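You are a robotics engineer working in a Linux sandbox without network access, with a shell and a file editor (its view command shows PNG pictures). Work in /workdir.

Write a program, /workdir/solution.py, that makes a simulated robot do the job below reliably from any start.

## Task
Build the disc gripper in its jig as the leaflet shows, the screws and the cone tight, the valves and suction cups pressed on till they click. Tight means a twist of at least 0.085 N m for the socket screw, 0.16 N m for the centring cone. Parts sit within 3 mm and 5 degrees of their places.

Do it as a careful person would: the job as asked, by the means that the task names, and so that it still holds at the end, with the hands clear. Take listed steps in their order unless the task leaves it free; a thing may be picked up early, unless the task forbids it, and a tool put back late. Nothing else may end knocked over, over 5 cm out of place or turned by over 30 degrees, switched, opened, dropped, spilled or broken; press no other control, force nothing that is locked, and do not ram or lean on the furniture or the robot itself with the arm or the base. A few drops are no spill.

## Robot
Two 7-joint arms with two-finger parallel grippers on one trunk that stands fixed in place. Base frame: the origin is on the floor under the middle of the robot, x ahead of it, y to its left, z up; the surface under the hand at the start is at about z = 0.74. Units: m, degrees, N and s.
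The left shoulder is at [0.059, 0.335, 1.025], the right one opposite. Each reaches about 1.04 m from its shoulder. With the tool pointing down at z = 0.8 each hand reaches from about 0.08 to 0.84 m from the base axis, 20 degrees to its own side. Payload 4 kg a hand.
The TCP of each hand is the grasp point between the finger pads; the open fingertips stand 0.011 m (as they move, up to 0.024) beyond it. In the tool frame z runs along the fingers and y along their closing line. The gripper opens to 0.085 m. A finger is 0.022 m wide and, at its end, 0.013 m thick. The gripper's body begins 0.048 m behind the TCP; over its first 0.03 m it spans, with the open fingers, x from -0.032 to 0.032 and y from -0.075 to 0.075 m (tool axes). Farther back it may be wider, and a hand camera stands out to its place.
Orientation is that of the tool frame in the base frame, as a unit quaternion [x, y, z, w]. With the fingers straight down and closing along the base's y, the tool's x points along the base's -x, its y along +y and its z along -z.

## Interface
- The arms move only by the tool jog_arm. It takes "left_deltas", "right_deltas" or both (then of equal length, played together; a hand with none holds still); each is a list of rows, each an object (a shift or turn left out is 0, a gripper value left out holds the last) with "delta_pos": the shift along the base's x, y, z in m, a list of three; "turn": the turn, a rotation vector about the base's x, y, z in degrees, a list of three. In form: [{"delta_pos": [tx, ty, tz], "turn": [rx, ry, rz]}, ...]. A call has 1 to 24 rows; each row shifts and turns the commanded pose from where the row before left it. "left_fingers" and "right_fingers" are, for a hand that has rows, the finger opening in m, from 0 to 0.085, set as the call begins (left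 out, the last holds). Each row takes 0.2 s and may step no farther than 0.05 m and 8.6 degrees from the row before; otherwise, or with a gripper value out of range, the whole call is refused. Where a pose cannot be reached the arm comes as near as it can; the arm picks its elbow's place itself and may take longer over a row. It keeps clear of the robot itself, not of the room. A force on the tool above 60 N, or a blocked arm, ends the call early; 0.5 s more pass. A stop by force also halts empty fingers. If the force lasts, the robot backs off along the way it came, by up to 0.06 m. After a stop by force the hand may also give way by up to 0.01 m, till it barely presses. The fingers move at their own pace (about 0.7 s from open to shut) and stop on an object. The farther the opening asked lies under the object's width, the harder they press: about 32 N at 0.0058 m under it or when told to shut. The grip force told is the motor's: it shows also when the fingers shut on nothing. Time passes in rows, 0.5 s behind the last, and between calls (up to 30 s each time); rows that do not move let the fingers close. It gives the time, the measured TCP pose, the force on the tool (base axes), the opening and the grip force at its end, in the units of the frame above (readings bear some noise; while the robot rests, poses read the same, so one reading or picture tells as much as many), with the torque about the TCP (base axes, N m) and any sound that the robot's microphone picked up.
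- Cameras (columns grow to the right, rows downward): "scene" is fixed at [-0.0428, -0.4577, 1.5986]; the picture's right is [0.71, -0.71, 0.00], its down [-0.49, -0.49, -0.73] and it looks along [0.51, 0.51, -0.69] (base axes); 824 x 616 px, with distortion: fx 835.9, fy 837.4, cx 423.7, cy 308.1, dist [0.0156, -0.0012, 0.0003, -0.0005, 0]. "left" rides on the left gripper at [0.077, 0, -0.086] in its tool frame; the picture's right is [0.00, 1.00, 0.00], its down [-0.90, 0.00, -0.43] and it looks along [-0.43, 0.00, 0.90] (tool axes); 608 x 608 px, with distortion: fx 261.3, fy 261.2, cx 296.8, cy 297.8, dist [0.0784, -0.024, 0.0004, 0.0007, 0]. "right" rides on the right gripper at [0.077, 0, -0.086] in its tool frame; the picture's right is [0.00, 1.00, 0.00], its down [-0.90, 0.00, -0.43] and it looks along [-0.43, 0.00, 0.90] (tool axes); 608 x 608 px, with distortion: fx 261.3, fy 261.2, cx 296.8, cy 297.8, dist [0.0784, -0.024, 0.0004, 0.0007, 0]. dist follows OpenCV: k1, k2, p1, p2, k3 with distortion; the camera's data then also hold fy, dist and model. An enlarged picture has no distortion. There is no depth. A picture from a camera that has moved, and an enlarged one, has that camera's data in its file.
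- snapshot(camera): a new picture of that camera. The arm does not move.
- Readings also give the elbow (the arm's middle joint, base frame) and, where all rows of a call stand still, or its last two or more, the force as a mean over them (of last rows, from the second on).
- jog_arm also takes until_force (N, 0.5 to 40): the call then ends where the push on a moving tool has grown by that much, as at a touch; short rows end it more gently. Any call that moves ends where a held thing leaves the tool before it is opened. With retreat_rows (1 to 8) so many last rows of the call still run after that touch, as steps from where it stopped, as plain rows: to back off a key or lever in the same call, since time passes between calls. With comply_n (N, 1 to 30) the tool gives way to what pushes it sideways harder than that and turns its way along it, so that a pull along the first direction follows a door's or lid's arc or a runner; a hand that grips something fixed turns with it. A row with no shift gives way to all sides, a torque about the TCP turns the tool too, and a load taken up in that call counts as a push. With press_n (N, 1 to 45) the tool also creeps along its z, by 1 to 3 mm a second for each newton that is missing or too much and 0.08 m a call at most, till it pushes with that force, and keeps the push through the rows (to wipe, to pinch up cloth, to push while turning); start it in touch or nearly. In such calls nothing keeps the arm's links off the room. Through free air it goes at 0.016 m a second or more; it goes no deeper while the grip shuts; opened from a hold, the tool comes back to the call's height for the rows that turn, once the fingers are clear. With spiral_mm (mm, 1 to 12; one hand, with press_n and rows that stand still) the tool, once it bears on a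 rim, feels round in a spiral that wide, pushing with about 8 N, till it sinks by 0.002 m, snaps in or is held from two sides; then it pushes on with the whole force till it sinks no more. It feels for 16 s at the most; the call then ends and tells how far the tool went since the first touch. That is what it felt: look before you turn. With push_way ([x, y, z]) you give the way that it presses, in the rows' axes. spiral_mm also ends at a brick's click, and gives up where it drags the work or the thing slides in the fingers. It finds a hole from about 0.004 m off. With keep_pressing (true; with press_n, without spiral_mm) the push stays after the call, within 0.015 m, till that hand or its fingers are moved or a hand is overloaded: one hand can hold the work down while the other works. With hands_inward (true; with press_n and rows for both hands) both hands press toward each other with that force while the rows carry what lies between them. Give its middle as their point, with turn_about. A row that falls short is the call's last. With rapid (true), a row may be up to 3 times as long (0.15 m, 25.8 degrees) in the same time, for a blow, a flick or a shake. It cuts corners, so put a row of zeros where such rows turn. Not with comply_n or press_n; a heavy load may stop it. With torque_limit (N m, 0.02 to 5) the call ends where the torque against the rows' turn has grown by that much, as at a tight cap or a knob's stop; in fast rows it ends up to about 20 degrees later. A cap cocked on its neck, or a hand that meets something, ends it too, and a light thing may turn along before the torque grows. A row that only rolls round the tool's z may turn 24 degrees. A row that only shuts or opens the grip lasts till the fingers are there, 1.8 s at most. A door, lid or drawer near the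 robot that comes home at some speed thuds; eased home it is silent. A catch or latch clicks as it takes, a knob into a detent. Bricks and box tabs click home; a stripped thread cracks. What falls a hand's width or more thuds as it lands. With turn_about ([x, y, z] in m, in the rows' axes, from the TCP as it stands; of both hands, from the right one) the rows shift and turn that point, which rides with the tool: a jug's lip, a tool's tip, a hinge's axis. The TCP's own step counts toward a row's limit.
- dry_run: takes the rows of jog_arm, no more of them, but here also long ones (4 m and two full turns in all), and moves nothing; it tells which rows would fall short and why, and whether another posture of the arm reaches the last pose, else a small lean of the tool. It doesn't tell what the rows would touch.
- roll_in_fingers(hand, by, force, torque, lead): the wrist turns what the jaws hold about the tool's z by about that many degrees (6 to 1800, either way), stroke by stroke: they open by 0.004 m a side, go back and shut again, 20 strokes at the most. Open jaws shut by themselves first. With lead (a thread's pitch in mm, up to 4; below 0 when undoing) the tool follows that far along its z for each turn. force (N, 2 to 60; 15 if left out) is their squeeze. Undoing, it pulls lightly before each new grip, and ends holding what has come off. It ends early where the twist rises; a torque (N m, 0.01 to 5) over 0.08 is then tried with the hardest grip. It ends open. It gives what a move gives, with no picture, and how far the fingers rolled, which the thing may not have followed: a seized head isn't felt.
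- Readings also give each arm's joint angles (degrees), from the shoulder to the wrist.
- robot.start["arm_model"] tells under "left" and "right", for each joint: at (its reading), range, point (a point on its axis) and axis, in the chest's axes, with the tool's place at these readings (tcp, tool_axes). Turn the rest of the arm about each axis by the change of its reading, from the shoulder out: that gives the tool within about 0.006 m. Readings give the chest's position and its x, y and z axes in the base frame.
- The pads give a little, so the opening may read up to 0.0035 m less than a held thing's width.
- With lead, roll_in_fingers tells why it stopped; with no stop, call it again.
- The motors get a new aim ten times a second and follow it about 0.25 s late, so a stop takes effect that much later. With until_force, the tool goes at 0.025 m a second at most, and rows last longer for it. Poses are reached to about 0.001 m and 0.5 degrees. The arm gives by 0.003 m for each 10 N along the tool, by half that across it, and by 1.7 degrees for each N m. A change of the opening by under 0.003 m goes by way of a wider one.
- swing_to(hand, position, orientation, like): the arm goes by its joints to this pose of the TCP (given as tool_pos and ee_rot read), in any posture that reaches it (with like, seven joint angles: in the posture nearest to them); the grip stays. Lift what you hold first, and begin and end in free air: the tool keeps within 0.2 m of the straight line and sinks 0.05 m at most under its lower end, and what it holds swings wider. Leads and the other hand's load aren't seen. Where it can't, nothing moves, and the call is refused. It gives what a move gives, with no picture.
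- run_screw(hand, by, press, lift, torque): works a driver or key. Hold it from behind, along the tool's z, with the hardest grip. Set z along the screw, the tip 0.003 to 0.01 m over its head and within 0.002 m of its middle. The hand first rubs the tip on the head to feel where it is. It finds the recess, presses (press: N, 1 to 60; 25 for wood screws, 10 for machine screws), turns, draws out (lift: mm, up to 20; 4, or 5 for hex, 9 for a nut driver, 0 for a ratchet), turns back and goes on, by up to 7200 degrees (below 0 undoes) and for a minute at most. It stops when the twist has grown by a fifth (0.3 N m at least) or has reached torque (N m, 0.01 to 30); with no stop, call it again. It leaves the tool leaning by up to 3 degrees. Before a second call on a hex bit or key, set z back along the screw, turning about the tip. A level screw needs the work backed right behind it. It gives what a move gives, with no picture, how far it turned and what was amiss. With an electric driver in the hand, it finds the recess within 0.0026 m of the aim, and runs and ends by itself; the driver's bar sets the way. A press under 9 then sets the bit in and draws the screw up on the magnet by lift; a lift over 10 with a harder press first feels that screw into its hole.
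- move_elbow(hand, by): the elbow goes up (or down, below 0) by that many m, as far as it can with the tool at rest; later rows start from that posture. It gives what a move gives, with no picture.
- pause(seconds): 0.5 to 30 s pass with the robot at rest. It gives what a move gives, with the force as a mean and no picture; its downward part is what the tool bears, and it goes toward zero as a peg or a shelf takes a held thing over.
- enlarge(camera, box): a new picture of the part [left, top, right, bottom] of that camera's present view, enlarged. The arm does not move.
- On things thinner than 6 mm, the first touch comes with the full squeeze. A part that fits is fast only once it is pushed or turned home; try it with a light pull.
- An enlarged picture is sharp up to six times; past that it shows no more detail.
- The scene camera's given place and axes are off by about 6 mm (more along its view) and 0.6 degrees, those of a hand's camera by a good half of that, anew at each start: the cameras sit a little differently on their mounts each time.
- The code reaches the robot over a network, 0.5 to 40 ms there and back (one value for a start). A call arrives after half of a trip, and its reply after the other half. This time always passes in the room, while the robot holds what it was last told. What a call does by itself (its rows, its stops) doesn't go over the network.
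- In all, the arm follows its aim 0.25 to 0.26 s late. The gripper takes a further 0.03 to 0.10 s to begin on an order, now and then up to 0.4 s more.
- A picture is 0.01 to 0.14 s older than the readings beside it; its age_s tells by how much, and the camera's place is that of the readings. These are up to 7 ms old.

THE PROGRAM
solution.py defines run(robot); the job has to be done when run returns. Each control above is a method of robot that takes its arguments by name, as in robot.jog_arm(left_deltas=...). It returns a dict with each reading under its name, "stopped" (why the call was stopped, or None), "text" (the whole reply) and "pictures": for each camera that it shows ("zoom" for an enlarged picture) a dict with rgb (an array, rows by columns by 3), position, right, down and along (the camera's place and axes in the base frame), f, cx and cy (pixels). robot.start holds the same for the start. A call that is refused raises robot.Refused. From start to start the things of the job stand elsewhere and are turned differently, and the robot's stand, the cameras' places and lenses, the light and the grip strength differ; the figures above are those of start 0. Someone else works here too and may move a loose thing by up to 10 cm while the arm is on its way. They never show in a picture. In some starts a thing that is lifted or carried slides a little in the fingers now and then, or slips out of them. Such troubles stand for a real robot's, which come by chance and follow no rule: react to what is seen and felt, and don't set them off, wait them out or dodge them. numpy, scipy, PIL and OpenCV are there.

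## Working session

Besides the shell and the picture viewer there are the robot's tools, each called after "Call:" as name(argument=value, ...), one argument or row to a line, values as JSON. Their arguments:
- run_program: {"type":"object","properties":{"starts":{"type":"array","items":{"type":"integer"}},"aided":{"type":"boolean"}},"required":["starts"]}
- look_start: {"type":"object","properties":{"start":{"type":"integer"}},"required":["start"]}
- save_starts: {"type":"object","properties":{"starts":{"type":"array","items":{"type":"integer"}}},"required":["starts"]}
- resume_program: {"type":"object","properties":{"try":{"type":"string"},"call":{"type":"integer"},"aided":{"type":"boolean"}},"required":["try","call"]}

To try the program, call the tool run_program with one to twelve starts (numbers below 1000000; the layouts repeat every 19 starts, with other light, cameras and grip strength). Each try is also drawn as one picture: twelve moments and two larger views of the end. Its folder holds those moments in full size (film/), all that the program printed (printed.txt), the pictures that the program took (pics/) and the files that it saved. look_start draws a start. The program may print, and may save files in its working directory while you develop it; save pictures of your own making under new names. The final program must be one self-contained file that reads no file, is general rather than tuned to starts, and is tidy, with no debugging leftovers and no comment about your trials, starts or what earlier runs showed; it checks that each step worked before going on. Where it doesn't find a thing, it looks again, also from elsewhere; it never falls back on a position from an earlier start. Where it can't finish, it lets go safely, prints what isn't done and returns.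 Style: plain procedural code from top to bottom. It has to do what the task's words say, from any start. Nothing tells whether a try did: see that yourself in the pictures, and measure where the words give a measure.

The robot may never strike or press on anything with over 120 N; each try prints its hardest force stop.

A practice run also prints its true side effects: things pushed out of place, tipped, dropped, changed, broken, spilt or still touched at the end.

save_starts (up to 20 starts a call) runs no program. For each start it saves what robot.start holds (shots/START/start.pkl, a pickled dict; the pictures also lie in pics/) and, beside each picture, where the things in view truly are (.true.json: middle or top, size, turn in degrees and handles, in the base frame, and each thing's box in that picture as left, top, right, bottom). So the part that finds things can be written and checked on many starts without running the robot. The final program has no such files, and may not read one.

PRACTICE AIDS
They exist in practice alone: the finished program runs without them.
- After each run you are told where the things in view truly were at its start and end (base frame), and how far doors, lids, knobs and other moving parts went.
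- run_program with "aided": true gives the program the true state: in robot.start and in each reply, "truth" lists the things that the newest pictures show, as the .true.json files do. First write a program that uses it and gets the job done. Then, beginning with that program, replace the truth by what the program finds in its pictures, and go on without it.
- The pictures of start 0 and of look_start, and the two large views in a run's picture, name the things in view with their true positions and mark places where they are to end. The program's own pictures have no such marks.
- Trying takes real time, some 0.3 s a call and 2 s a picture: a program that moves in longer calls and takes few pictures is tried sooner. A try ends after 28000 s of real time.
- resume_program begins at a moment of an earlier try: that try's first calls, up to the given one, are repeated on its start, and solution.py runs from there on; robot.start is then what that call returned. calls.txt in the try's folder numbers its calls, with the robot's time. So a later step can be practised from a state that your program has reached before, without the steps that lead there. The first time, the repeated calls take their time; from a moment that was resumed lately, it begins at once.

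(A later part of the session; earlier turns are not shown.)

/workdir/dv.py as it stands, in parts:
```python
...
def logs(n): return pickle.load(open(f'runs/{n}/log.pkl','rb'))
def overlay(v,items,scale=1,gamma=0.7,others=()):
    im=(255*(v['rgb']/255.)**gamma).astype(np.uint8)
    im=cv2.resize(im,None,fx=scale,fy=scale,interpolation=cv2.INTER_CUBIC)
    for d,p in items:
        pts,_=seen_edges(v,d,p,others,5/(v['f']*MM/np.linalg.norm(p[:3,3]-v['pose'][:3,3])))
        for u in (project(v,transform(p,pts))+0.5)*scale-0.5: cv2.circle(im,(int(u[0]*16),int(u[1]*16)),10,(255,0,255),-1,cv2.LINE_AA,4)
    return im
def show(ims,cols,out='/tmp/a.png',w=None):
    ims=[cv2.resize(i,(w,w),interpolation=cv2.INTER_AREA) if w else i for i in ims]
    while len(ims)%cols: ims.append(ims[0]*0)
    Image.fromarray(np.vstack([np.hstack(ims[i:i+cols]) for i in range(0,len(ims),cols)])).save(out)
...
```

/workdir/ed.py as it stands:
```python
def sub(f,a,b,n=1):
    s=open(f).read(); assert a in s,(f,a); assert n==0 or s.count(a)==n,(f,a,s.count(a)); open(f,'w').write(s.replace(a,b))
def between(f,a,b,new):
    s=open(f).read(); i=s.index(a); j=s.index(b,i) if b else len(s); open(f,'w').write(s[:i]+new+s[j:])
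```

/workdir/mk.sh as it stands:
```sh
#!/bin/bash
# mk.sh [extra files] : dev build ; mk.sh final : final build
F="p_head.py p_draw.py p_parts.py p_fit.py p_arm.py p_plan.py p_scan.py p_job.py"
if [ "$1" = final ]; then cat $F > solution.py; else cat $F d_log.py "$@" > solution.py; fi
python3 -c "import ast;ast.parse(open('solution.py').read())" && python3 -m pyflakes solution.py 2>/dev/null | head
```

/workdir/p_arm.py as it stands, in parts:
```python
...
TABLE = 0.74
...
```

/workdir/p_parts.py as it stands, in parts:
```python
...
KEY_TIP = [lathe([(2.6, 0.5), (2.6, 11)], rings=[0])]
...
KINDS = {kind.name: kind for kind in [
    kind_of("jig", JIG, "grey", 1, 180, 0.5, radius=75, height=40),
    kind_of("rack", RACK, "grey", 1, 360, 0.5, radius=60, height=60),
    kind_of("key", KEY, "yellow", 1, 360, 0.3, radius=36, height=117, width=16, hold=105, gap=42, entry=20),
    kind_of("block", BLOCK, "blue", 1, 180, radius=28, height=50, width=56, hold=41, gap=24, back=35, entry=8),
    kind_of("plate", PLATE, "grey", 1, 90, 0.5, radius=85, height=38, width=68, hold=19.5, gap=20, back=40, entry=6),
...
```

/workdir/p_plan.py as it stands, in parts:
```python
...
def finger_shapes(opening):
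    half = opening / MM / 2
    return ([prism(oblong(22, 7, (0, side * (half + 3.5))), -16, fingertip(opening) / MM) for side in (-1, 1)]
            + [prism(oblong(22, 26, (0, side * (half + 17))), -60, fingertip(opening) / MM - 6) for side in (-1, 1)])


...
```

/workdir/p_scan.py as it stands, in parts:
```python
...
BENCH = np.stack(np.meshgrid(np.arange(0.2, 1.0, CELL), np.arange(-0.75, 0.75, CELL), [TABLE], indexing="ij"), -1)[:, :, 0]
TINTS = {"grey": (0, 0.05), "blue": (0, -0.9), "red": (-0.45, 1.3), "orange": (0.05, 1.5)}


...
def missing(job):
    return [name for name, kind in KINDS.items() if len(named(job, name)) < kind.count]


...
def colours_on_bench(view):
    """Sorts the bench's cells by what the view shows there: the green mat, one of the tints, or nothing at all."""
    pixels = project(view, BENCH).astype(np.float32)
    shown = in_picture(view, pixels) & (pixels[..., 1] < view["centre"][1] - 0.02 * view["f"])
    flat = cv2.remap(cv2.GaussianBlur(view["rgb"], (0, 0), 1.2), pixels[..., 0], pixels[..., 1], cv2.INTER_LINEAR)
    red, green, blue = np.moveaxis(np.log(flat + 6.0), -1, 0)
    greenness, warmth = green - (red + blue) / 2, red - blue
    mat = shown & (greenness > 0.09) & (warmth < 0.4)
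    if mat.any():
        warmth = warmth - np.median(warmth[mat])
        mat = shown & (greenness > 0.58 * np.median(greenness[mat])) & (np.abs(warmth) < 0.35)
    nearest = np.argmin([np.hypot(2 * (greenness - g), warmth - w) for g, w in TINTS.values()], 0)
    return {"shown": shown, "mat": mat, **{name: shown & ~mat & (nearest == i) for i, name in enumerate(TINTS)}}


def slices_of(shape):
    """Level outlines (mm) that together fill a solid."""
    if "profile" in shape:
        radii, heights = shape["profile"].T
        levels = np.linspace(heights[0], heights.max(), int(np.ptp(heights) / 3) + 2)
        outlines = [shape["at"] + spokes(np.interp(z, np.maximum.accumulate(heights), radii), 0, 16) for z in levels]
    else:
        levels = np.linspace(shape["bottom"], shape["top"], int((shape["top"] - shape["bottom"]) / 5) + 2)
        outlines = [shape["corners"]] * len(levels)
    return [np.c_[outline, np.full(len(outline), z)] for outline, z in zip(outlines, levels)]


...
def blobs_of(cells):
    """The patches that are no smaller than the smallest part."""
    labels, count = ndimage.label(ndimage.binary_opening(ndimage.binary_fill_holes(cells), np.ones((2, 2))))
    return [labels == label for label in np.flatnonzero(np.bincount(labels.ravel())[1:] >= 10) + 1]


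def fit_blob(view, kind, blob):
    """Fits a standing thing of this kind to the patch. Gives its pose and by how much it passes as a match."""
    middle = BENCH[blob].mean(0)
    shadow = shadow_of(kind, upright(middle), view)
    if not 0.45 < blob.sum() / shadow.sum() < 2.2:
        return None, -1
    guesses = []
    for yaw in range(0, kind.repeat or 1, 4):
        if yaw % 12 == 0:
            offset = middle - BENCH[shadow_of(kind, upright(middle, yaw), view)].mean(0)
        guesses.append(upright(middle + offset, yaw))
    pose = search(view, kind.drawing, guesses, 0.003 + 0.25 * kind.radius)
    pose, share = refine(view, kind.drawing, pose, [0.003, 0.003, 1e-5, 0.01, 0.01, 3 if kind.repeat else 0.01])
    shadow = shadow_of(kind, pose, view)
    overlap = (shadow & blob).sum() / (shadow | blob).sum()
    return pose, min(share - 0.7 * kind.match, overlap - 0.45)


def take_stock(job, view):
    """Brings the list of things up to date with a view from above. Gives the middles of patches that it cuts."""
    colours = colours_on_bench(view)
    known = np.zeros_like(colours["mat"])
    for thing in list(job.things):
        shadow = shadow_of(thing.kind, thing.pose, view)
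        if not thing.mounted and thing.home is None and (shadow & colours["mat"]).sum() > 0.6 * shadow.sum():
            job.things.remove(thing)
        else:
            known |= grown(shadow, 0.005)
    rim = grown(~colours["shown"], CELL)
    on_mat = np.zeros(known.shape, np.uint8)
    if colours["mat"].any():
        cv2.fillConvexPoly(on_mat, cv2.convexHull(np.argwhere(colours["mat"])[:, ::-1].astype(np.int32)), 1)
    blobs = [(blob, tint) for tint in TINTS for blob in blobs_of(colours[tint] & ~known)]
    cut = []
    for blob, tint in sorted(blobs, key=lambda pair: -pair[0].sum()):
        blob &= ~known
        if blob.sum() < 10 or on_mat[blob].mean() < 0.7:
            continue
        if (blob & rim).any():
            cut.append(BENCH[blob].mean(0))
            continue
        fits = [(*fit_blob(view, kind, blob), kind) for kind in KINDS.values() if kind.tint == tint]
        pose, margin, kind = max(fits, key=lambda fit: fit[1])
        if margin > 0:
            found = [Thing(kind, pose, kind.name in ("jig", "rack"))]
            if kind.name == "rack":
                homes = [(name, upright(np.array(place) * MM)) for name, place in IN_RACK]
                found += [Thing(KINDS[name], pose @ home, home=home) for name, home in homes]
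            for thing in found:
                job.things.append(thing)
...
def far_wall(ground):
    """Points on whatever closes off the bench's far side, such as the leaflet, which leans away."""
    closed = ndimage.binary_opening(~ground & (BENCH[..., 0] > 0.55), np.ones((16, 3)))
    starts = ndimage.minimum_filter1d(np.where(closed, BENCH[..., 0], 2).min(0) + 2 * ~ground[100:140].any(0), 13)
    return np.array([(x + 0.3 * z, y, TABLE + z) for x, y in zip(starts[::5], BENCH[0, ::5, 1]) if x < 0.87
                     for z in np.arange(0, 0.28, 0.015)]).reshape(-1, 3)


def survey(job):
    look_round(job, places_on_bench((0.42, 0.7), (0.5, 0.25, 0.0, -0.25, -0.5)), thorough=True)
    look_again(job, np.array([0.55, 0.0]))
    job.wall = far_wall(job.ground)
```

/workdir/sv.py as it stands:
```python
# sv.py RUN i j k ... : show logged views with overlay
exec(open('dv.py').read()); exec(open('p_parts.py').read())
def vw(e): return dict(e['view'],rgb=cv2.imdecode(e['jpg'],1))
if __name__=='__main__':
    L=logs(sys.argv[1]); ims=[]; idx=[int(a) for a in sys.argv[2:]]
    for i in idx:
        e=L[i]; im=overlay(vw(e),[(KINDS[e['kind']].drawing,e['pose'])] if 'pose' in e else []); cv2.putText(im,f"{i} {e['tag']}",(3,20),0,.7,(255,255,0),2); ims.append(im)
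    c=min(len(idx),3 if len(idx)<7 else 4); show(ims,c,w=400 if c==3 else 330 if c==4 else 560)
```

Call:
run_program(
  starts=[7,16,5],
)

```text
start 7: the program ran to its end; ended at 79 s after 29 calls; force stops 0; side effects: none; picture: runs/019_start7/film.png
truly, at the start (base frame, m): wrist block middle [0.606, 0.345, 0.765], turned -121.0 degrees; cross plate middle [0.765, -0.036, 0.759], turned 1.0 degrees; coil spring middle [0.569, -0.184, 0.751], turned 152.0 degrees; coil spring middle [0.577, -0.503, 0.751], turned 171.0 degrees; coil spring middle [0.485, -0.055, 0.751], turned 125.0 degrees; coil spring middle [0.542, -0.134, 0.751], turned 138.0 degrees; socket screw middle [0.738, -0.27, 0.775], turned -90.0 degrees; socket screw middle [0.738, -0.31, 0.775], turned -90.0 degrees; centring cone middle [0.691, 0.101, 0.764], turned -142.0 degrees; red air valve middle [0.487, 0.237, 0.752], turned -90.0 degrees; red air valve middle [0.74, 0.094, 0.752], turned 5.0 degrees; red air valve middle [0.615, 0.098, 0.752], turned -98.0 degrees; red air valve middle [0.588, 0.264, 0.752], turned 24.0 degrees; suction cup middle [0.532, -0.293, 0.751], turned -23.0 degrees; suction cup middle [0.735, -0.2, 0.751], turned -128.0 degrees; suction cup middle [0.585, -0.407, 0.751], turned 30.0 degrees
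truly, at the end (base frame, m): wrist block middle [0.606, 0.345, 0.765], turned -121.0 degrees; cross plate middle [0.765, -0.036, 0.759], turned 1.0 degrees; coil spring middle [0.569, -0.184, 0.751], turned 152.0 degrees; coil spring middle [0.577, -0.503, 0.751], turned 171.0 degrees; coil spring middle [0.485, -0.055, 0.751], turned 125.0 degrees; coil spring middle [0.542, -0.134, 0.751], turned 138.0 degrees; socket screw middle [0.738, -0.27, 0.775], turned -90.0 degrees; socket screw middle [0.738, -0.31, 0.775], turned -90.0 degrees; centring cone middle [0.691, 0.101, 0.764], turned -142.0 degrees; red air valve middle [0.487, 0.237, 0.752], turned -90.0 degrees; red air valve middle [0.74, 0.094, 0.752], turned 5.0 degrees; red air valve middle [0.615, 0.098, 0.752], turned -98.0 degrees; red air valve middle [0.588, 0.264, 0.752], turned 24.0 degrees; suction cup middle [0.532, -0.293, 0.751], turned -23.0 degrees; suction cup middle [0.735, -0.2, 0.751], turned -128.0 degrees; suction cup middle [0.585, -0.407, 0.751], turned 30.0 degrees

start 16: the program ran to its end; ended at 177 s after 82 calls; force stops 0; side effects: none; picture: runs/019_start16/film.png
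truly, at the start (base frame, m): wrist block middle [0.629, 0.179, 0.765], turned -174.0 degrees; cross plate middle [0.78, 0.321, 0.759], turned -85.0 degrees; coil spring middle [0.657, 0.123, 0.751], turned -124.0 degrees; coil spring middle [0.717, -0.071, 0.751], turned 53.0 degrees; coil spring middle [0.786, -0.041, 0.751], turned 56.0 degrees; coil spring middle [0.593, -0.26, 0.751], turned 166.0 degrees; socket screw middle [0.738, -0.17, 0.775], turned -90.0 degrees; socket screw middle [0.738, -0.21, 0.775], turned -90.0 degrees; centring cone middle [0.642, 0.282, 0.764], turned -11.0 degrees; red air valve middle [0.52, 0.522, 0.752], turned 158.0 degrees; red air valve middle [0.65, 0.44, 0.752], turned 155.0 degrees; red air valve middle [0.717, 0.062, 0.752], turned -82.0 degrees; red air valve middle [0.604, 0.401, 0.752], turned -154.0 degrees; suction cup middle [0.729, 0.186, 0.751], turned -20.0 degrees; suction cup middle [0.667, 0.078, 0.751], turned 110.0 degrees; suction cup middle [0.602, -0.111, 0.751], turned 95.0 degrees
truly, at the end (base frame, m): wrist block middle [0.629, 0.179, 0.765], turned -174.0 degrees; cross plate middle [0.78, 0.321, 0.759], turned -85.0 degrees; coil spring middle [0.657, 0.123, 0.751], turned -124.0 degrees; coil spring middle [0.717, -0.071, 0.751], turned 53.0 degrees; coil spring middle [0.786, -0.041, 0.751], turned 56.0 degrees; coil spring middle [0.593, -0.26, 0.751], turned 166.0 degrees; socket screw middle [0.738, -0.17, 0.775], turned -90.0 degrees; socket screw middle [0.738, -0.21, 0.775], turned -90.0 degrees; centring cone middle [0.642, 0.282, 0.764], turned -11.0 degrees; red air valve middle [0.52, 0.522, 0.752], turned 158.0 degrees; red air valve middle [0.65, 0.44, 0.752], turned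 155.0 degrees; red air valve middle [0.717, 0.062, 0.752], turned -82.0 degrees; red air valve middle [0.604, 0.401, 0.752], turned -154.0 degrees; suction cup middle [0.729, 0.186, 0.751], turned -20.0 degrees; suction cup middle [0.667, 0.078, 0.751], turned 110.0 degrees; suction cup middle [0.602, -0.111, 0.751], turned 95.0 degrees
Not finished: not found: valve

start 5: the program ran to its end; ended at 99 s after 37 calls; force stops 0; side effects: none; picture: runs/019_start5/film.png
truly, at the start (base frame, m): wrist block middle [0.73, 0.129, 0.765], turned -156.0 degrees; cross plate middle [0.638, 0.529, 0.759], turned 73.0 degrees; coil spring middle [0.455, 0.158, 0.751], turned 55.0 degrees; coil spring middle [0.527, 0.037, 0.751], turned -4.0 degrees; coil spring middle [0.498, -0.03, 0.751], turned 139.0 degrees; coil spring middle [0.546, -0.03, 0.751], turned 108.0 degrees; socket screw middle [0.688, -0.07, 0.775], turned -90.0 degrees; socket screw middle [0.688, -0.11, 0.775], turned -90.0 degrees; centring cone middle [0.674, 0.265, 0.764], turned 103.0 degrees; red air valve middle [0.544, 0.336, 0.752], turned 94.0 degrees; red air valve middle [0.444, 0.443, 0.752], turned 40.0 degrees; red air valve middle [0.556, 0.254, 0.752], turned -82.0 degrees; red air valve middle [0.518, 0.1, 0.752], turned 116.0 degrees; suction cup middle [0.673, 0.048, 0.751], turned -25.0 degrees; suction cup middle [0.464, 0.115, 0.751], turned 129.0 degrees; suction cup middle [0.514, -0.232, 0.751], turned -125.0 degrees
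truly, at the end (base frame, m): wrist block middle [0.73, 0.129, 0.765], turned -156.0 degrees; cross plate middle [0.638, 0.529, 0.759], turned 73.0 degrees; coil spring middle [0.455, 0.158, 0.751], turned 55.0 degrees; coil spring middle [0.527, 0.037, 0.751], turned -4.0 degrees; coil spring middle [0.498, -0.03, 0.751], turned 139.0 degrees; coil spring middle [0.546, -0.03, 0.751], turned 108.0 degrees; socket screw middle [0.688, -0.07, 0.775], turned -90.0 degrees; socket screw middle [0.688, -0.11, 0.775], turned -90.0 degrees; centring cone middle [0.674, 0.265, 0.764], turned 103.0 degrees; red air valve middle [0.544, 0.336, 0.752], turned 94.0 degrees; red air valve middle [0.444, 0.443, 0.752], turned 40.0 degrees; red air valve middle [0.556, 0.254, 0.752], turned -82.0 degrees; red air valve middle [0.518, 0.1, 0.752], turned 116.0 degrees; suction cup middle [0.673, 0.048, 0.751], turned -25.0 degrees; suction cup middle [0.464, 0.115, 0.751], turned 129.0 degrees; suction cup middle [0.514, -0.232, 0.751], turned -125.0 degrees
```

```bash
cd /workdir && for s in 7 16 5; do grep -E "scan|calib|TROUB|swing" runs/019_start$s/trace.txt | cut -c1-170 | head -16; echo; done; python3 - <<'E'
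exec(open('sv.py').read().split("if __name")[0])
L=logs('019_start16'); show([vw(e)['rgb'] for e in L if e['tag']=='scan'][:12],4,w=340)
E
```

```text
  calib True 0.98 [ 0.  -2.8 -0.5 -0.  -0.6  0.3]
  calib True 0.98 [-1.9  3.6 -0.3  0.2  0.  -0.2]
  scan 0 0.2 + [] - [] cut 0
  scan 1 1.5 + [('block', 606, 345)] - [] cut 0
  scan 2 2.3 + [('cone', 691, 99), ('valve', 615, 96), ('valve', 740, 92), ('valve', 588, 263)] - [] cut 0
  scan 3 0.7 + [('valve', 488, 237)] - [] cut 0
  scan 4 2.3 + [('spring', 542, -133), ('spring', 485, -54)] - [] cut 1
  scan 5 13.5 + [('jig', 618, -78), ('plate', 765, -35), ('spring', 568, -183)] - [] cut 1
  scan 6 8.1 + [('rack', 739, -373), ('key', 739, -373), ('screw', 739, -308), ('screw', 739, -268), ('cup', 586, -406), ('cup', 737, -199), ('cup', 533, -292)] - [] cut 
  scan 7 0.3 + [] - [] cut 0
  scan 8 1.3 + [('spring', 575, -502)] - [] cut 0
  scan 9 0.9 + [('cup', 681, -473)] - [] cut 0

  calib True 0.97 [ 0.  -2.7  6.2  0.1 -0.3  0.1]
  calib True 0.98 [-1.  -2.2 -4.1 -0.3 -0.1 -0.3]
  scan 0 0.7 + [('valve', 519, 522)] - [] cut 0
  scan 1 1.1 + [('valve', 604, 401), ('valve', 650, 440)] - [] cut 1
  scan 2 10.5 + [('plate', 779, 320), ('block', 628, 178), ('cone', 640, 282), ('cup', 667, 76), ('cup', 728, 185), ('spring', 656, 121)] - [] cut 2
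  scan 3 0.2 + [] - [] cut 0
  scan 4 0.7 + [('cup', 502, -10)] - [] cut 1
  scan 5 9.5 + [('jig', 618, 20), ('cup', 600, -112), ('spring', 717, 64), ('spring', 786, -41), ('spring', 717, -71)] - [] cut 1
  scan 6 7.7 + [('rack', 737, -273), ('key', 737, -273), ('screw', 737, -209), ('screw', 736, -169), ('spring', 591, -261)] - [] cut 0
  scan 7 0.3 + [] - [] cut 0
  scan 8 0.3 + [] - [] cut 0
  scan 9 0.3 + [] - [] cut 0
  scan 10 0.3 + [] - [] cut 0
  scan 11 0.2 + [] - [] cut 0
  scan 12 0.3 + [] - [] cut 0
  scan 13 0.3 + [] - [] cut 0

  calib True 0.98 [-0.1 -2.7  0.4  0.1 -0.5 -0.5]
  calib True 0.99 [ 0.7 -2.6  1.8  0.   0.3  0.1]
  scan 0 0.8 + [('valve', 444, 442)] - [] cut 3
  scan 1 6.9 + [('plate', 637, 530), ('valve', 542, 336)] - [] cut 0
  scan 2 7.9 + [('jig', 569, 121), ('block', 730, 129), ('cone', 674, 265), ('valve', 556, 254)] - [] cut 2
  scan 3 2.8 + [('cup', 464, 116), ('spring', 455, 159), ('valve', 517, 102)] - [] cut 0
  scan 4 3.8 + [('cup', 491, -76), ('spring', 546, -29), ('spring', 526, 39), ('spring', 497, -29)] - [] cut 0
  scan 5 0.8 + [('cup', 671, 50)] - [] cut 2
  scan 6 0.3 + [] - [] cut 2
  scan 7 0.9 + [('cup', 514, -231)] - [] cut 0
  scan 8 0.3 + [] - [] cut 0
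  scan 9 0.2 + [] - [] cut 0
  scan 10 0.3 + [] - [] cut 0
  scan 11 0.3 + [] - [] cut 1
  scan 12 6.5 + [('rack', 689, -172), ('key', 689, -172), ('screw', 689, -108), ('screw', 689, -68)] - [] cut 0
```

View /tmp/a.png

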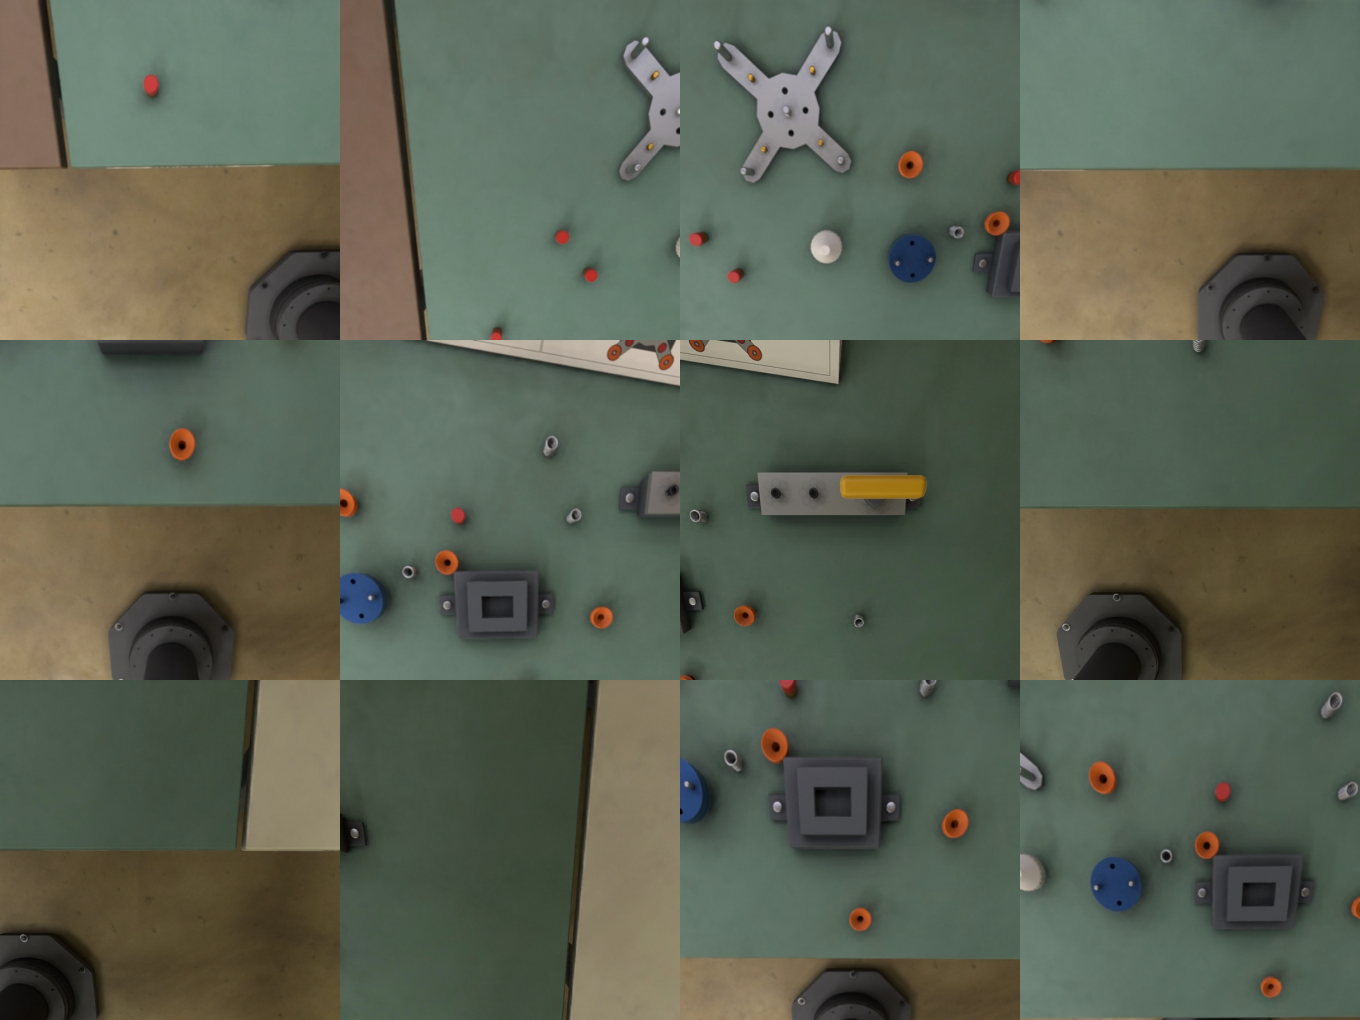

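```bash
cd /workdir && python3 - <<'E'
exec(open('ed.py').read())
sub('p_scan.py','TINTS = {"grey": (0, 0.05), "blue": (0, -0.9), "red": (-0.45, 1.3), "orange": (0.05, 1.5)}\n','')
between('p_scan.py','    nearest = np.argmin','\n\ndef slices_of','''    grey = np.hypot(2 * greenness, warmth - 0.05) < 0.42
    tint = np.select([grey, warmth < 0, greenness < -0.16 * warmth], ["grey", "blue", "red"], "orange")
    return shown, mat, {name: shown & ~mat & (tint == name) for name in ("grey", "blue", "red", "orange")}
''')
sub('p_scan.py','''"""Sorts the bench's cells by what the view shows there: the green mat, one of the tints, or nothing at all."""''','''"""The bench's cells that the view shows, those where it shows the green mat, and the others by their tint."""''')
sub('p_scan.py','colours = colours_on_bench(view)','shown, mat, tints = colours_on_bench(view)')
sub('p_scan.py','colours["mat"]','mat',0); sub('p_scan.py','colours["shown"]','shown',0)
sub('p_scan.py','for tint in TINTS for blob in blobs_of(colours[tint] & ~known)','for tint, cells in tints.items() for blob in blobs_of(cells & ~known)')
sub('p_scan.py','range(0, kind.repeat or 1, 4)','range(0, kind.repeat or 1, 6)')
E
cat > lib.py <<'E'
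import pickle,sys,time,glob
from PIL import Image
for f in "p_head.py p_draw.py p_parts.py p_fit.py p_arm.py p_plan.py p_scan.py p_job.py".split(): exec(open(f).read())
exec(open('dv.py').read().split("exec(open(f).read())\n")[1])
def vw(e): return dict(e['view'],rgb=cv2.imdecode(e['jpg'],1))
E
cat > t2.py <<'E'
exec(open('lib.py').read())
_fb=fit_blob
def fit_blob(view,kind,blob):
    r=_fb(view,kind,blob); M.append((kind.name,r[1],BENCH[blob].mean(0)[:2],blob.sum())); return r
for n in sys.argv[1:]:
    L=logs(n); job=SimpleNamespace(things=[],ground=np.zeros(BENCH.shape[:2],bool)); M=[]
    for e in [e for e in L if e['tag']=='scan'][:13]: take_stock(job,vw(e))
    print(n,len(job.things),missing(job),[(k,round(float(m),2)) for k,m,_,_ in M if -.15<m<.15])
    w=far_wall(job.ground); print(' wall',w[w[:,2]==TABLE][::4,:2].round(2).tolist())
E
python3 t2.py 019_start7 019_start16 019_start5
```

```text
019_start7 20 [] [('screw', 0.12), ('rack', -0.1), ('rack', -0.11), ('jig', 0.02), ('screw', 0.14)]
 wall [[0.82, -0.7], [0.85, -0.38], [0.85, -0.33], [0.86, -0.28], [0.86, -0.23], [0.87, -0.18]]
019_start16 20 [] [('screw', 0.12), ('rack', -0.14), ('screw', 0.12), ('screw', 0.12), ('jig', -0.03)]
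 wall [[0.56, -0.6], [0.84, -0.24], [0.84, -0.19], [0.85, -0.14], [0.86, -0.09], [0.86, -0.04], [0.87, 0.01]]
019_start5 20 [] [('rack', -0.08), ('rack', -0.07), ('plate', -0.14), ('screw', 0.07), ('valve', -0.0), ('screw', -0.05), ('screw', 0.14), ('screw', 0.12), ('valve', 0.12), ('jig', -0.07), ('rack', -0.11), ('plate', -0.09), ('screw', -0.12), ('spring', -0.09), ('jig', -0.07)]
 wall [[0.6, -0.49], [0.81, -0.04], [0.82, 0.01], [0.82, 0.06], [0.83, 0.11], [0.84, 0.16], [0.85, 0.21], [0.86, 0.26], [0.86, 0.31], [0.84, 0.66], [0.55, 0.71]]
```

```bash
cd /workdir && python3 - <<'E'
exec(open('ed.py').read())
between('p_scan.py','    starts = ndimage.minimum_filter1d','\n\ndef survey','''    starts = np.where(closed, BENCH[..., 0], 2).min(0) + 2 * ~(ground & (BENCH[..., 0] < 0.6)).any(0)
    starts = ndimage.minimum_filter1d(ndimage.median_filter(starts, 41), 13)
    feet = [(x, y) for x, y in zip(starts[::5], BENCH[0, ::5, 1]) if x < 0.87 and abs(y) < 0.6]
    return np.array([(x + 0.3 * z, y, TABLE + z) for x, y in feet for z in np.arange(0, 0.28, 0.015)]).reshape(-1, 3)
''')
sub('p_scan.py','share - 0.7 * kind.match','share - 0.5 * kind.match')
sub('p_scan.py','if kind.tint == tint]','if kind.tint == tint and kind.name != "screw"]')
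E
python3 t2.py 019_start7 019_start16 019_start5 | grep wall; ./mk.sh
```

```text
 wall [[0.86, -0.38], [0.86, -0.33], [0.86, -0.28], [0.86, -0.23], [0.87, -0.18]]
 wall [[0.85, -0.25], [0.85, -0.2], [0.85, -0.15], [0.86, -0.1], [0.86, -0.05], [0.87, -0.0]]
 wall [[0.83, -0.06], [0.82, -0.01], [0.82, 0.04], [0.83, 0.09], [0.84, 0.14], [0.84, 0.19], [0.85, 0.24], [0.86, 0.29], [0.87, 0.34]]
```

Call:
run_program(
  starts=[10,5,7,16],
)

```text
start 10: the program ran to its end; ended at 838 s after 184 calls; force stops 0; side effects: grip key is still touched; picture: runs/020_start10/film.png
truly, at the start (base frame, m): wrist block middle [0.476, 0.162, 0.765], turned -93.0 degrees; cross plate middle [0.592, -0.03, 0.759], turned 10.0 degrees; coil spring middle [0.379, 0.167, 0.751], turned 126.0 degrees; coil spring middle [0.569, 0.106, 0.751], turned 91.0 degrees; coil spring middle [0.45, -0.183, 0.751], turned 14.0 degrees; coil spring middle [0.357, -0.048, 0.751], turned -161.0 degrees; socket screw middle [0.588, -0.17, 0.775], turned -90.0 degrees; socket screw middle [0.588, -0.21, 0.775], turned -90.0 degrees; centring cone middle [0.497, -0.145, 0.764], turned 86.0 degrees; red air valve middle [0.442, 0.311, 0.752], turned -28.0 degrees; red air valve middle [0.398, 0.005, 0.752], turned -98.0 degrees; red air valve middle [0.511, 0.254, 0.752], turned 5.0 degrees; red air valve middle [0.315, 0.116, 0.752], turned 109.0 degrees; suction cup middle [0.341, -0.169, 0.751], turned -125.0 degrees; suction cup middle [0.39, 0.089, 0.751], turned -171.0 degrees; suction cup middle [0.397, -0.174, 0.751], turned -63.0 degrees
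truly, at the end (base frame, m): wrist block middle [0.468, 0.02, 0.79], turned -90.0 degrees; cross plate middle [0.468, 0.02, 0.822], turned -1.0 degrees; coil spring middle [0.379, 0.167, 0.751], turned 126.0 degrees; coil spring middle [0.569, 0.106, 0.751], turned 91.0 degrees; coil spring middle [0.45, -0.183, 0.751], turned 14.0 degrees; coil spring middle [0.357, -0.048, 0.751], turned -161.0 degrees; socket screw middle [0.468, 0.001, 0.805], turned 40.0 degrees; socket screw middle [0.468, 0.039, 0.805], turned 97.0 degrees; centring cone middle [0.497, -0.145, 0.764], turned 86.0 degrees; red air valve middle [0.442, 0.311, 0.752], turned -28.0 degrees; red air valve middle [0.398, 0.005, 0.752], turned -98.0 degrees; red air valve middle [0.511, 0.254, 0.752], turned 5.0 degrees; red air valve middle [0.315, 0.116, 0.752], turned 109.0 degrees; suction cup middle [0.341, -0.169, 0.751], turned -125.0 degrees; suction cup middle [0.39, 0.089, 0.751], turned -171.0 degrees; suction cup middle [0.397, -0.174, 0.751], turned -63.0 degrees
the rack is not seen
the rack is not seen
the rack is not seen
the rack is not seen
the rack is not seen
Not finished: a step keeps failing

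start 5: the program ran to its end; ended at 1174 s after 273 calls; force stops 0; side effects: grip valve0 is still touched; picture: runs/020_start5/film.png
truly, at the start (base frame, m): wrist block middle [0.73, 0.129, 0.765], turned -156.0 degrees; cross plate middle [0.638, 0.529, 0.759], turned 73.0 degrees; coil spring middle [0.455, 0.158, 0.751], turned 55.0 degrees; coil spring middle [0.527, 0.037, 0.751], turned -4.0 degrees; coil spring middle [0.498, -0.03, 0.751], turned 139.0 degrees; coil spring middle [0.546, -0.03, 0.751], turned 108.0 degrees; socket screw middle [0.688, -0.07, 0.775], turned -90.0 degrees; socket screw middle [0.688, -0.11, 0.775], turned -90.0 degrees; centring cone middle [0.674, 0.265, 0.764], turned 103.0 degrees; red air valve middle [0.544, 0.336, 0.752], turned 94.0 degrees; red air valve middle [0.444, 0.443, 0.752], turned 40.0 degrees; red air valve middle [0.556, 0.254, 0.752], turned -82.0 degrees; red air valve middle [0.518, 0.1, 0.752], turned 116.0 degrees; suction cup middle [0.673, 0.048, 0.751], turned -25.0 degrees; suction cup middle [0.464, 0.115, 0.751], turned 129.0 degrees; suction cup middle [0.514, -0.232, 0.751], turned -125.0 degrees
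truly, at the end (base frame, m): wrist block middle [0.568, 0.121, 0.79], turned -90.0 degrees; cross plate middle [0.568, 0.121, 0.822], turned 0.0 degrees; coil spring middle [0.455, 0.158, 0.751], turned 55.0 degrees; coil spring middle [0.527, 0.037, 0.751], turned -4.0 degrees; coil spring middle [0.498, -0.03, 0.751], turned 139.0 degrees; coil spring middle [0.546, -0.03, 0.751], turned 108.0 degrees; socket screw middle [0.568, 0.102, 0.805], turned -97.0 degrees; socket screw middle [0.568, 0.14, 0.805], turned 56.0 degrees; centring cone middle [0.568, 0.121, 0.835], turned 104.0 degrees; red air valve middle [0.331, 0.473, 0.965], turned -73.0 degrees; red air valve middle [0.444, 0.443, 0.752], turned 40.0 degrees; red air valve middle [0.536, 0.153, 0.823], turned 132.0 degrees; red air valve middle [0.518, 0.1, 0.752], turned 116.0 degrees; suction cup middle [0.673, 0.048, 0.751], turned -25.0 degrees; suction cup middle [0.464, 0.115, 0.751], turned 129.0 degrees; suction cup middle [0.514, -0.232, 0.751], turned -125.0 degrees
the rack is not seen
the rack is not seen
the plate is not seen
the plate is not seen
the plate is not seen
the plate is not seen
the plate is not seen
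Not finished: a step keeps failing

start 7: the program ran to its end; ended at 1372 s after 248 calls; force stops 0; side effects: grip key is still touched; picture: runs/020_start7/film.png
truly, at the start (base frame, m): wrist block middle [0.606, 0.345, 0.765], turned -121.0 degrees; cross plate middle [0.765, -0.036, 0.759], turned 1.0 degrees; coil spring middle [0.569, -0.184, 0.751], turned 152.0 degrees; coil spring middle [0.577, -0.503, 0.751], turned 171.0 degrees; coil spring middle [0.485, -0.055, 0.751], turned 125.0 degrees; coil spring middle [0.542, -0.134, 0.751], turned 138.0 degrees; socket screw middle [0.738, -0.27, 0.775], turned -90.0 degrees; socket screw middle [0.738, -0.31, 0.775], turned -90.0 degrees; centring cone middle [0.691, 0.101, 0.764], turned -142.0 degrees; red air valve middle [0.487, 0.237, 0.752], turned -90.0 degrees; red air valve middle [0.74, 0.094, 0.752], turned 5.0 degrees; red air valve middle [0.615, 0.098, 0.752], turned -98.0 degrees; red air valve middle [0.588, 0.264, 0.752], turned 24.0 degrees; suction cup middle [0.532, -0.293, 0.751], turned -23.0 degrees; suction cup middle [0.735, -0.2, 0.751], turned -128.0 degrees; suction cup middle [0.585, -0.407, 0.751], turned 30.0 degrees
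truly, at the end (base frame, m): wrist block middle [0.618, -0.08, 0.79], turned -91.0 degrees; cross plate middle [0.618, -0.08, 0.822], turned -1.0 degrees; coil spring middle [0.569, -0.184, 0.751], turned 152.0 degrees; coil spring middle [0.577, -0.503, 0.751], turned 171.0 degrees; coil spring middle [0.485, -0.055, 0.751], turned 125.0 degrees; coil spring middle [0.542, -0.134, 0.751], turned 138.0 degrees; socket screw middle [0.618, -0.099, 0.805], turned 67.0 degrees; socket screw middle [0.618, -0.061, 0.805], turned 40.0 degrees; centring cone middle [0.691, 0.101, 0.764], turned -142.0 degrees; red air valve middle [0.487, 0.237, 0.752], turned -90.0 degrees; red air valve middle [0.74, 0.094, 0.752], turned 5.0 degrees; red air valve middle [0.615, 0.098, 0.752], turned -98.0 degrees; red air valve middle [0.588, 0.264, 0.752], turned 24.0 degrees; suction cup middle [0.532, -0.293, 0.751], turned -23.0 degrees; suction cup middle [0.735, -0.2, 0.751], turned -128.0 degrees; suction cup middle [0.585, -0.407, 0.751], turned 30.0 degrees
the plate is not seen
the key's tip is not seen
the key's tip is not seen
the key's tip is not seen
the rack is not seen
the rack is not seen
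the key's tip is not seen
the rack is not seen
Not finished: a step keeps failing

start 16: the program ran to its end; ended at 1554 s after 368 calls; force stops 0; side effects: grip spring1 is still touched; picture: runs/020_start16/film.png
truly, at the start (base frame, m): wrist block middle [0.629, 0.179, 0.765], turned -174.0 degrees; cross plate middle [0.78, 0.321, 0.759], turned -85.0 degrees; coil spring middle [0.657, 0.123, 0.751], turned -124.0 degrees; coil spring middle [0.717, -0.071, 0.751], turned 53.0 degrees; coil spring middle [0.786, -0.041, 0.751], turned 56.0 degrees; coil spring middle [0.593, -0.26, 0.751], turned 166.0 degrees; socket screw middle [0.738, -0.17, 0.775], turned -90.0 degrees; socket screw middle [0.738, -0.21, 0.775], turned -90.0 degrees; centring cone middle [0.642, 0.282, 0.764], turned -11.0 degrees; red air valve middle [0.52, 0.522, 0.752], turned 158.0 degrees; red air valve middle [0.65, 0.44, 0.752], turned 155.0 degrees; red air valve middle [0.717, 0.062, 0.752], turned -82.0 degrees; red air valve middle [0.604, 0.401, 0.752], turned -154.0 degrees; suction cup middle [0.729, 0.186, 0.751], turned -20.0 degrees; suction cup middle [0.667, 0.078, 0.751], turned 110.0 degrees; suction cup middle [0.602, -0.111, 0.751], turned 95.0 degrees
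truly, at the end (base frame, m): wrist block middle [0.618, 0.02, 0.79], turned -90.0 degrees; cross plate middle [0.618, 0.02, 0.822], turned -90.0 degrees; coil spring middle [0.566, 0.072, 0.821], turned -140.0 degrees; coil spring middle [0.331, -0.474, 0.96], turned 80.0 degrees; coil spring middle [0.786, -0.041, 0.751], turned 56.0 degrees; coil spring middle [0.566, -0.032, 0.821], turned 168.0 degrees; socket screw middle [0.618, 0.039, 0.805], turned 41.0 degrees; centring cone middle [0.618, 0.02, 0.835], turned -12.0 degrees; red air valve middle [0.65, 0.052, 0.823], turned 143.0 degrees; red air valve middle [0.586, 0.052, 0.823], turned 153.0 degrees; red air valve middle [0.65, -0.012, 0.823], turned 151.0 degrees; red air valve middle [0.586, -0.012, 0.823], turned -4.0 degrees; suction cup middle [0.729, 0.186, 0.751], turned -20.0 degrees; suction cup middle [0.667, 0.078, 0.751], turned 110.0 degrees; suction cup middle [0.502, -0.01, 0.751], turned 35.0 degrees
the screw has shifted in the fingers
the plate is not seen
the plate is not seen
the plate is not seen
the plate is not seen
the plate is not seen
Not finished: a step keeps failing
```

```bash
cd /workdir; for s in 10 5 7 16; do echo $s; grep -E "UNSEEN|  tip" runs/020_start$s/trace.txt | sed -E 's/ +/ /g' | cut -c1-100 | awk 'NR<=12'; done; cat > sv.py <<'E'
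# sv.py RUN:i RUN:j ... : show logged views with overlay
exec(open('lib.py').read())
ims=[]; C={}
for a in sys.argv[1:]:
    if ':' in a: r,a=a.split(':'); L=C.setdefault(r,None) or logs(r); C[r]=L
    e=L[int(a)]; v=vw(e); o=[]
    if 'hand' in e: o=[(KINDS[n].drawing,p) for n,p in e['things'] if np.linalg.norm(p[:2,3]-e['pose'][:2,3])<.13]+[(finger_shapes(e['opening']),e['hand'])]
    im=overlay(v,[(KEY_TIP if e['tag']=='tip' else KINDS[e['kind']].drawing,e['pose'])] if 'pose' in e else [],others=o); cv2.putText(im,f"{r[4:]}:{a} {e['tag']}",(3,20),0,.7,(255,255,0),2); ims.append(im)
c=min(len(ims),3 if len(ims)<7 else 4); show(ims,c,w=450 if c==3 else 340 if c==4 else 600)
E
```

```text
10
 tip 35 [ -1.34 -0.32 105.96] 0.54
 tip 43 [ -1.58 0.04 106.26] 0.75
 measure rack 49 [-1.1 6.9 0.1 0. 0. -0.1] [ 589.4 -274.1 740. ] 0.41 UNSEEN
 tip 50 [ -1.58 0.04 106.26] 0.41
 measure rack 51 [-1.3 6.1 0.6 -0. 0. -0.4] [ 589.4 -274.1 740. ] 0.41 UNSEEN
 tip 52 [ -1.58 0.04 106.26] 0.41
 measure rack 53 [-1.3 6.3 0.6 -0. -0. -0.3] [ 589.4 -274.1 740. ] 0.42 UNSEEN
 tip 54 [ -1.58 0.04 106.26] 0.42
 measure rack 55 [-1. -7.5 0.9 0. 0. -0.2] [ 589.4 -274.1 740. ] 0.38 UNSEEN
 tip 56 [ -1.58 0.04 106.26] 0.38
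 measure rack 57 [-1.1 -6. 0.8 -0. -0. -0.2] [ 589.4 -274.1 740. ] 0.37 UNSEEN
 tip 58 [ -1.58 0.04 106.26] 0.37
5
 tip 38 [ -1.21 -0.3 104.99] 0.54
 tip 46 [ -1.9 0.18 104.51] 0.56
 measure rack 52 [ 2. 0. 3.2 -0.1 0. 0.1] [ 687.8 -173.2 740. ] 0.44 UNSEEN
 tip 53 [ -1.9 0.18 104.51] 0.44
 measure rack 54 [ 0.5 1.2 4.1 -0. 0. 0.1] [ 687.8 -173.2 740. ] 0.48 UNSEEN
 tip 55 [ -1.9 0.18 104.51] 0.48
 tip 58 [-0.15 -0.09 98.6 ] 0.8
 measure plate 74 [-1.6 -3.5 0.5 -0.1 -0. -1.8] [567.7 121.2 803.8] 0.48 UNSEEN
 measure plate 76 [ 3.1 1.7 0.6 -0. -0.1 0.2] [567.7 121.2 803.8] 0.42 UNSEEN
 measure plate 78 [ 1.7 1.8 1.1 -0. -0. 0.2] [567.7 121.2 803.8] 0.42 UNSEEN
 measure plate 80 [ 2.7 1.5 0.8 -0. -0.1 -0.1] [567.7 121.2 803.8] 0.43 UNSEEN
 measure plate 82 [ 2.2 1.8 0.5 -0. -0. 0.1] [567.7 121.2 803.8] 0.43 UNSEEN
7
 tip 34 [ -1.94 -0.74 104.4 ] 0.52
 tip 43 [ -1.1 -0.12 108.75] 0.57
 measure plate 51 [-0.3 0.7 -1.2 0. -0. 1.3] [618.4 -80.8 801.7] 0.43 UNSEEN
 tip 54 [ -1.1 -0.12 108.75] 0.42
 tip 57 [ -1.1 -0.12 108.75] 0.42
 tip 60 [ 6.4 0.09 120.15] 0.89
 measure rack 65 [ 0.4 4. 0.3 0. 0. -0. ] [ 737.4 -372.8 740. ] 0.46 UNSEEN
 tip 66 [ 6.4 0.09 120.15] 0.42
 measure rack 67 [ 1.7 6.6 1.1 -0. -0. -0. ] [ 737.4 -372.8 740. ] 0.48 UNSEEN
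 tip 68 [ 6.4 0.09 120.15] 0.48
 measure rack 69 [ 1. 6.8 0.6 -0. -0. -0. ] [ 737.4 -372.8 740. ] 0.49 UNSEEN
 tip 70 [ 6.4 0.09 120.15] 0.49
16
 grip screw 23 [0. 0. 0. 0. 0. 0.] [-0.6 -1.4 37.6] 0.49 UNSEEN
 measure screw 26 [ 2.7 -1.9 -1.2 0. -0. 0. ] [617.4 -0.5 800.8] 0.42 UNSEEN
 tip 35 [ -2.77 -0.69 103.7 ] 0.56
 tip 44 [ -3.95 0.22 103.52] 0.55
 tip 53 [ -3.81 0.21 101.54] 0.54
 measure plate 94 [ 0.5 -0.6 0.7 0. 0.1 -0. ] [618.4 20.8 802.8] 0.48 UNSEEN
 measure plate 96 [ 0.9 6.7 0.9 0. 0. -0.1] [618.4 20.8 802.8] 0.26 UNSEEN
 measure plate 98 [ 0.1 -1. 1.8 -0. 0. 0. ] [618.4 20.8 802.8] 0.37 UNSEEN
 measure plate 100 [ 0.2 -0.1 2.3 -0. 0. -0.1] [618.4 20.8 802.8] 0.43 UNSEEN
 measure plate 102 [ 1.7 1.5 1. -0. -0. -4. ] [618.4 20.8 802.8] 0.28 UNSEEN
```

```bash
cd /workdir && python3 sv.py 020_start10:49 35 020_start5:52 74 76 020_start7:51 54 60 020_start16:94 96 23 44
```

```text
(no output)
```

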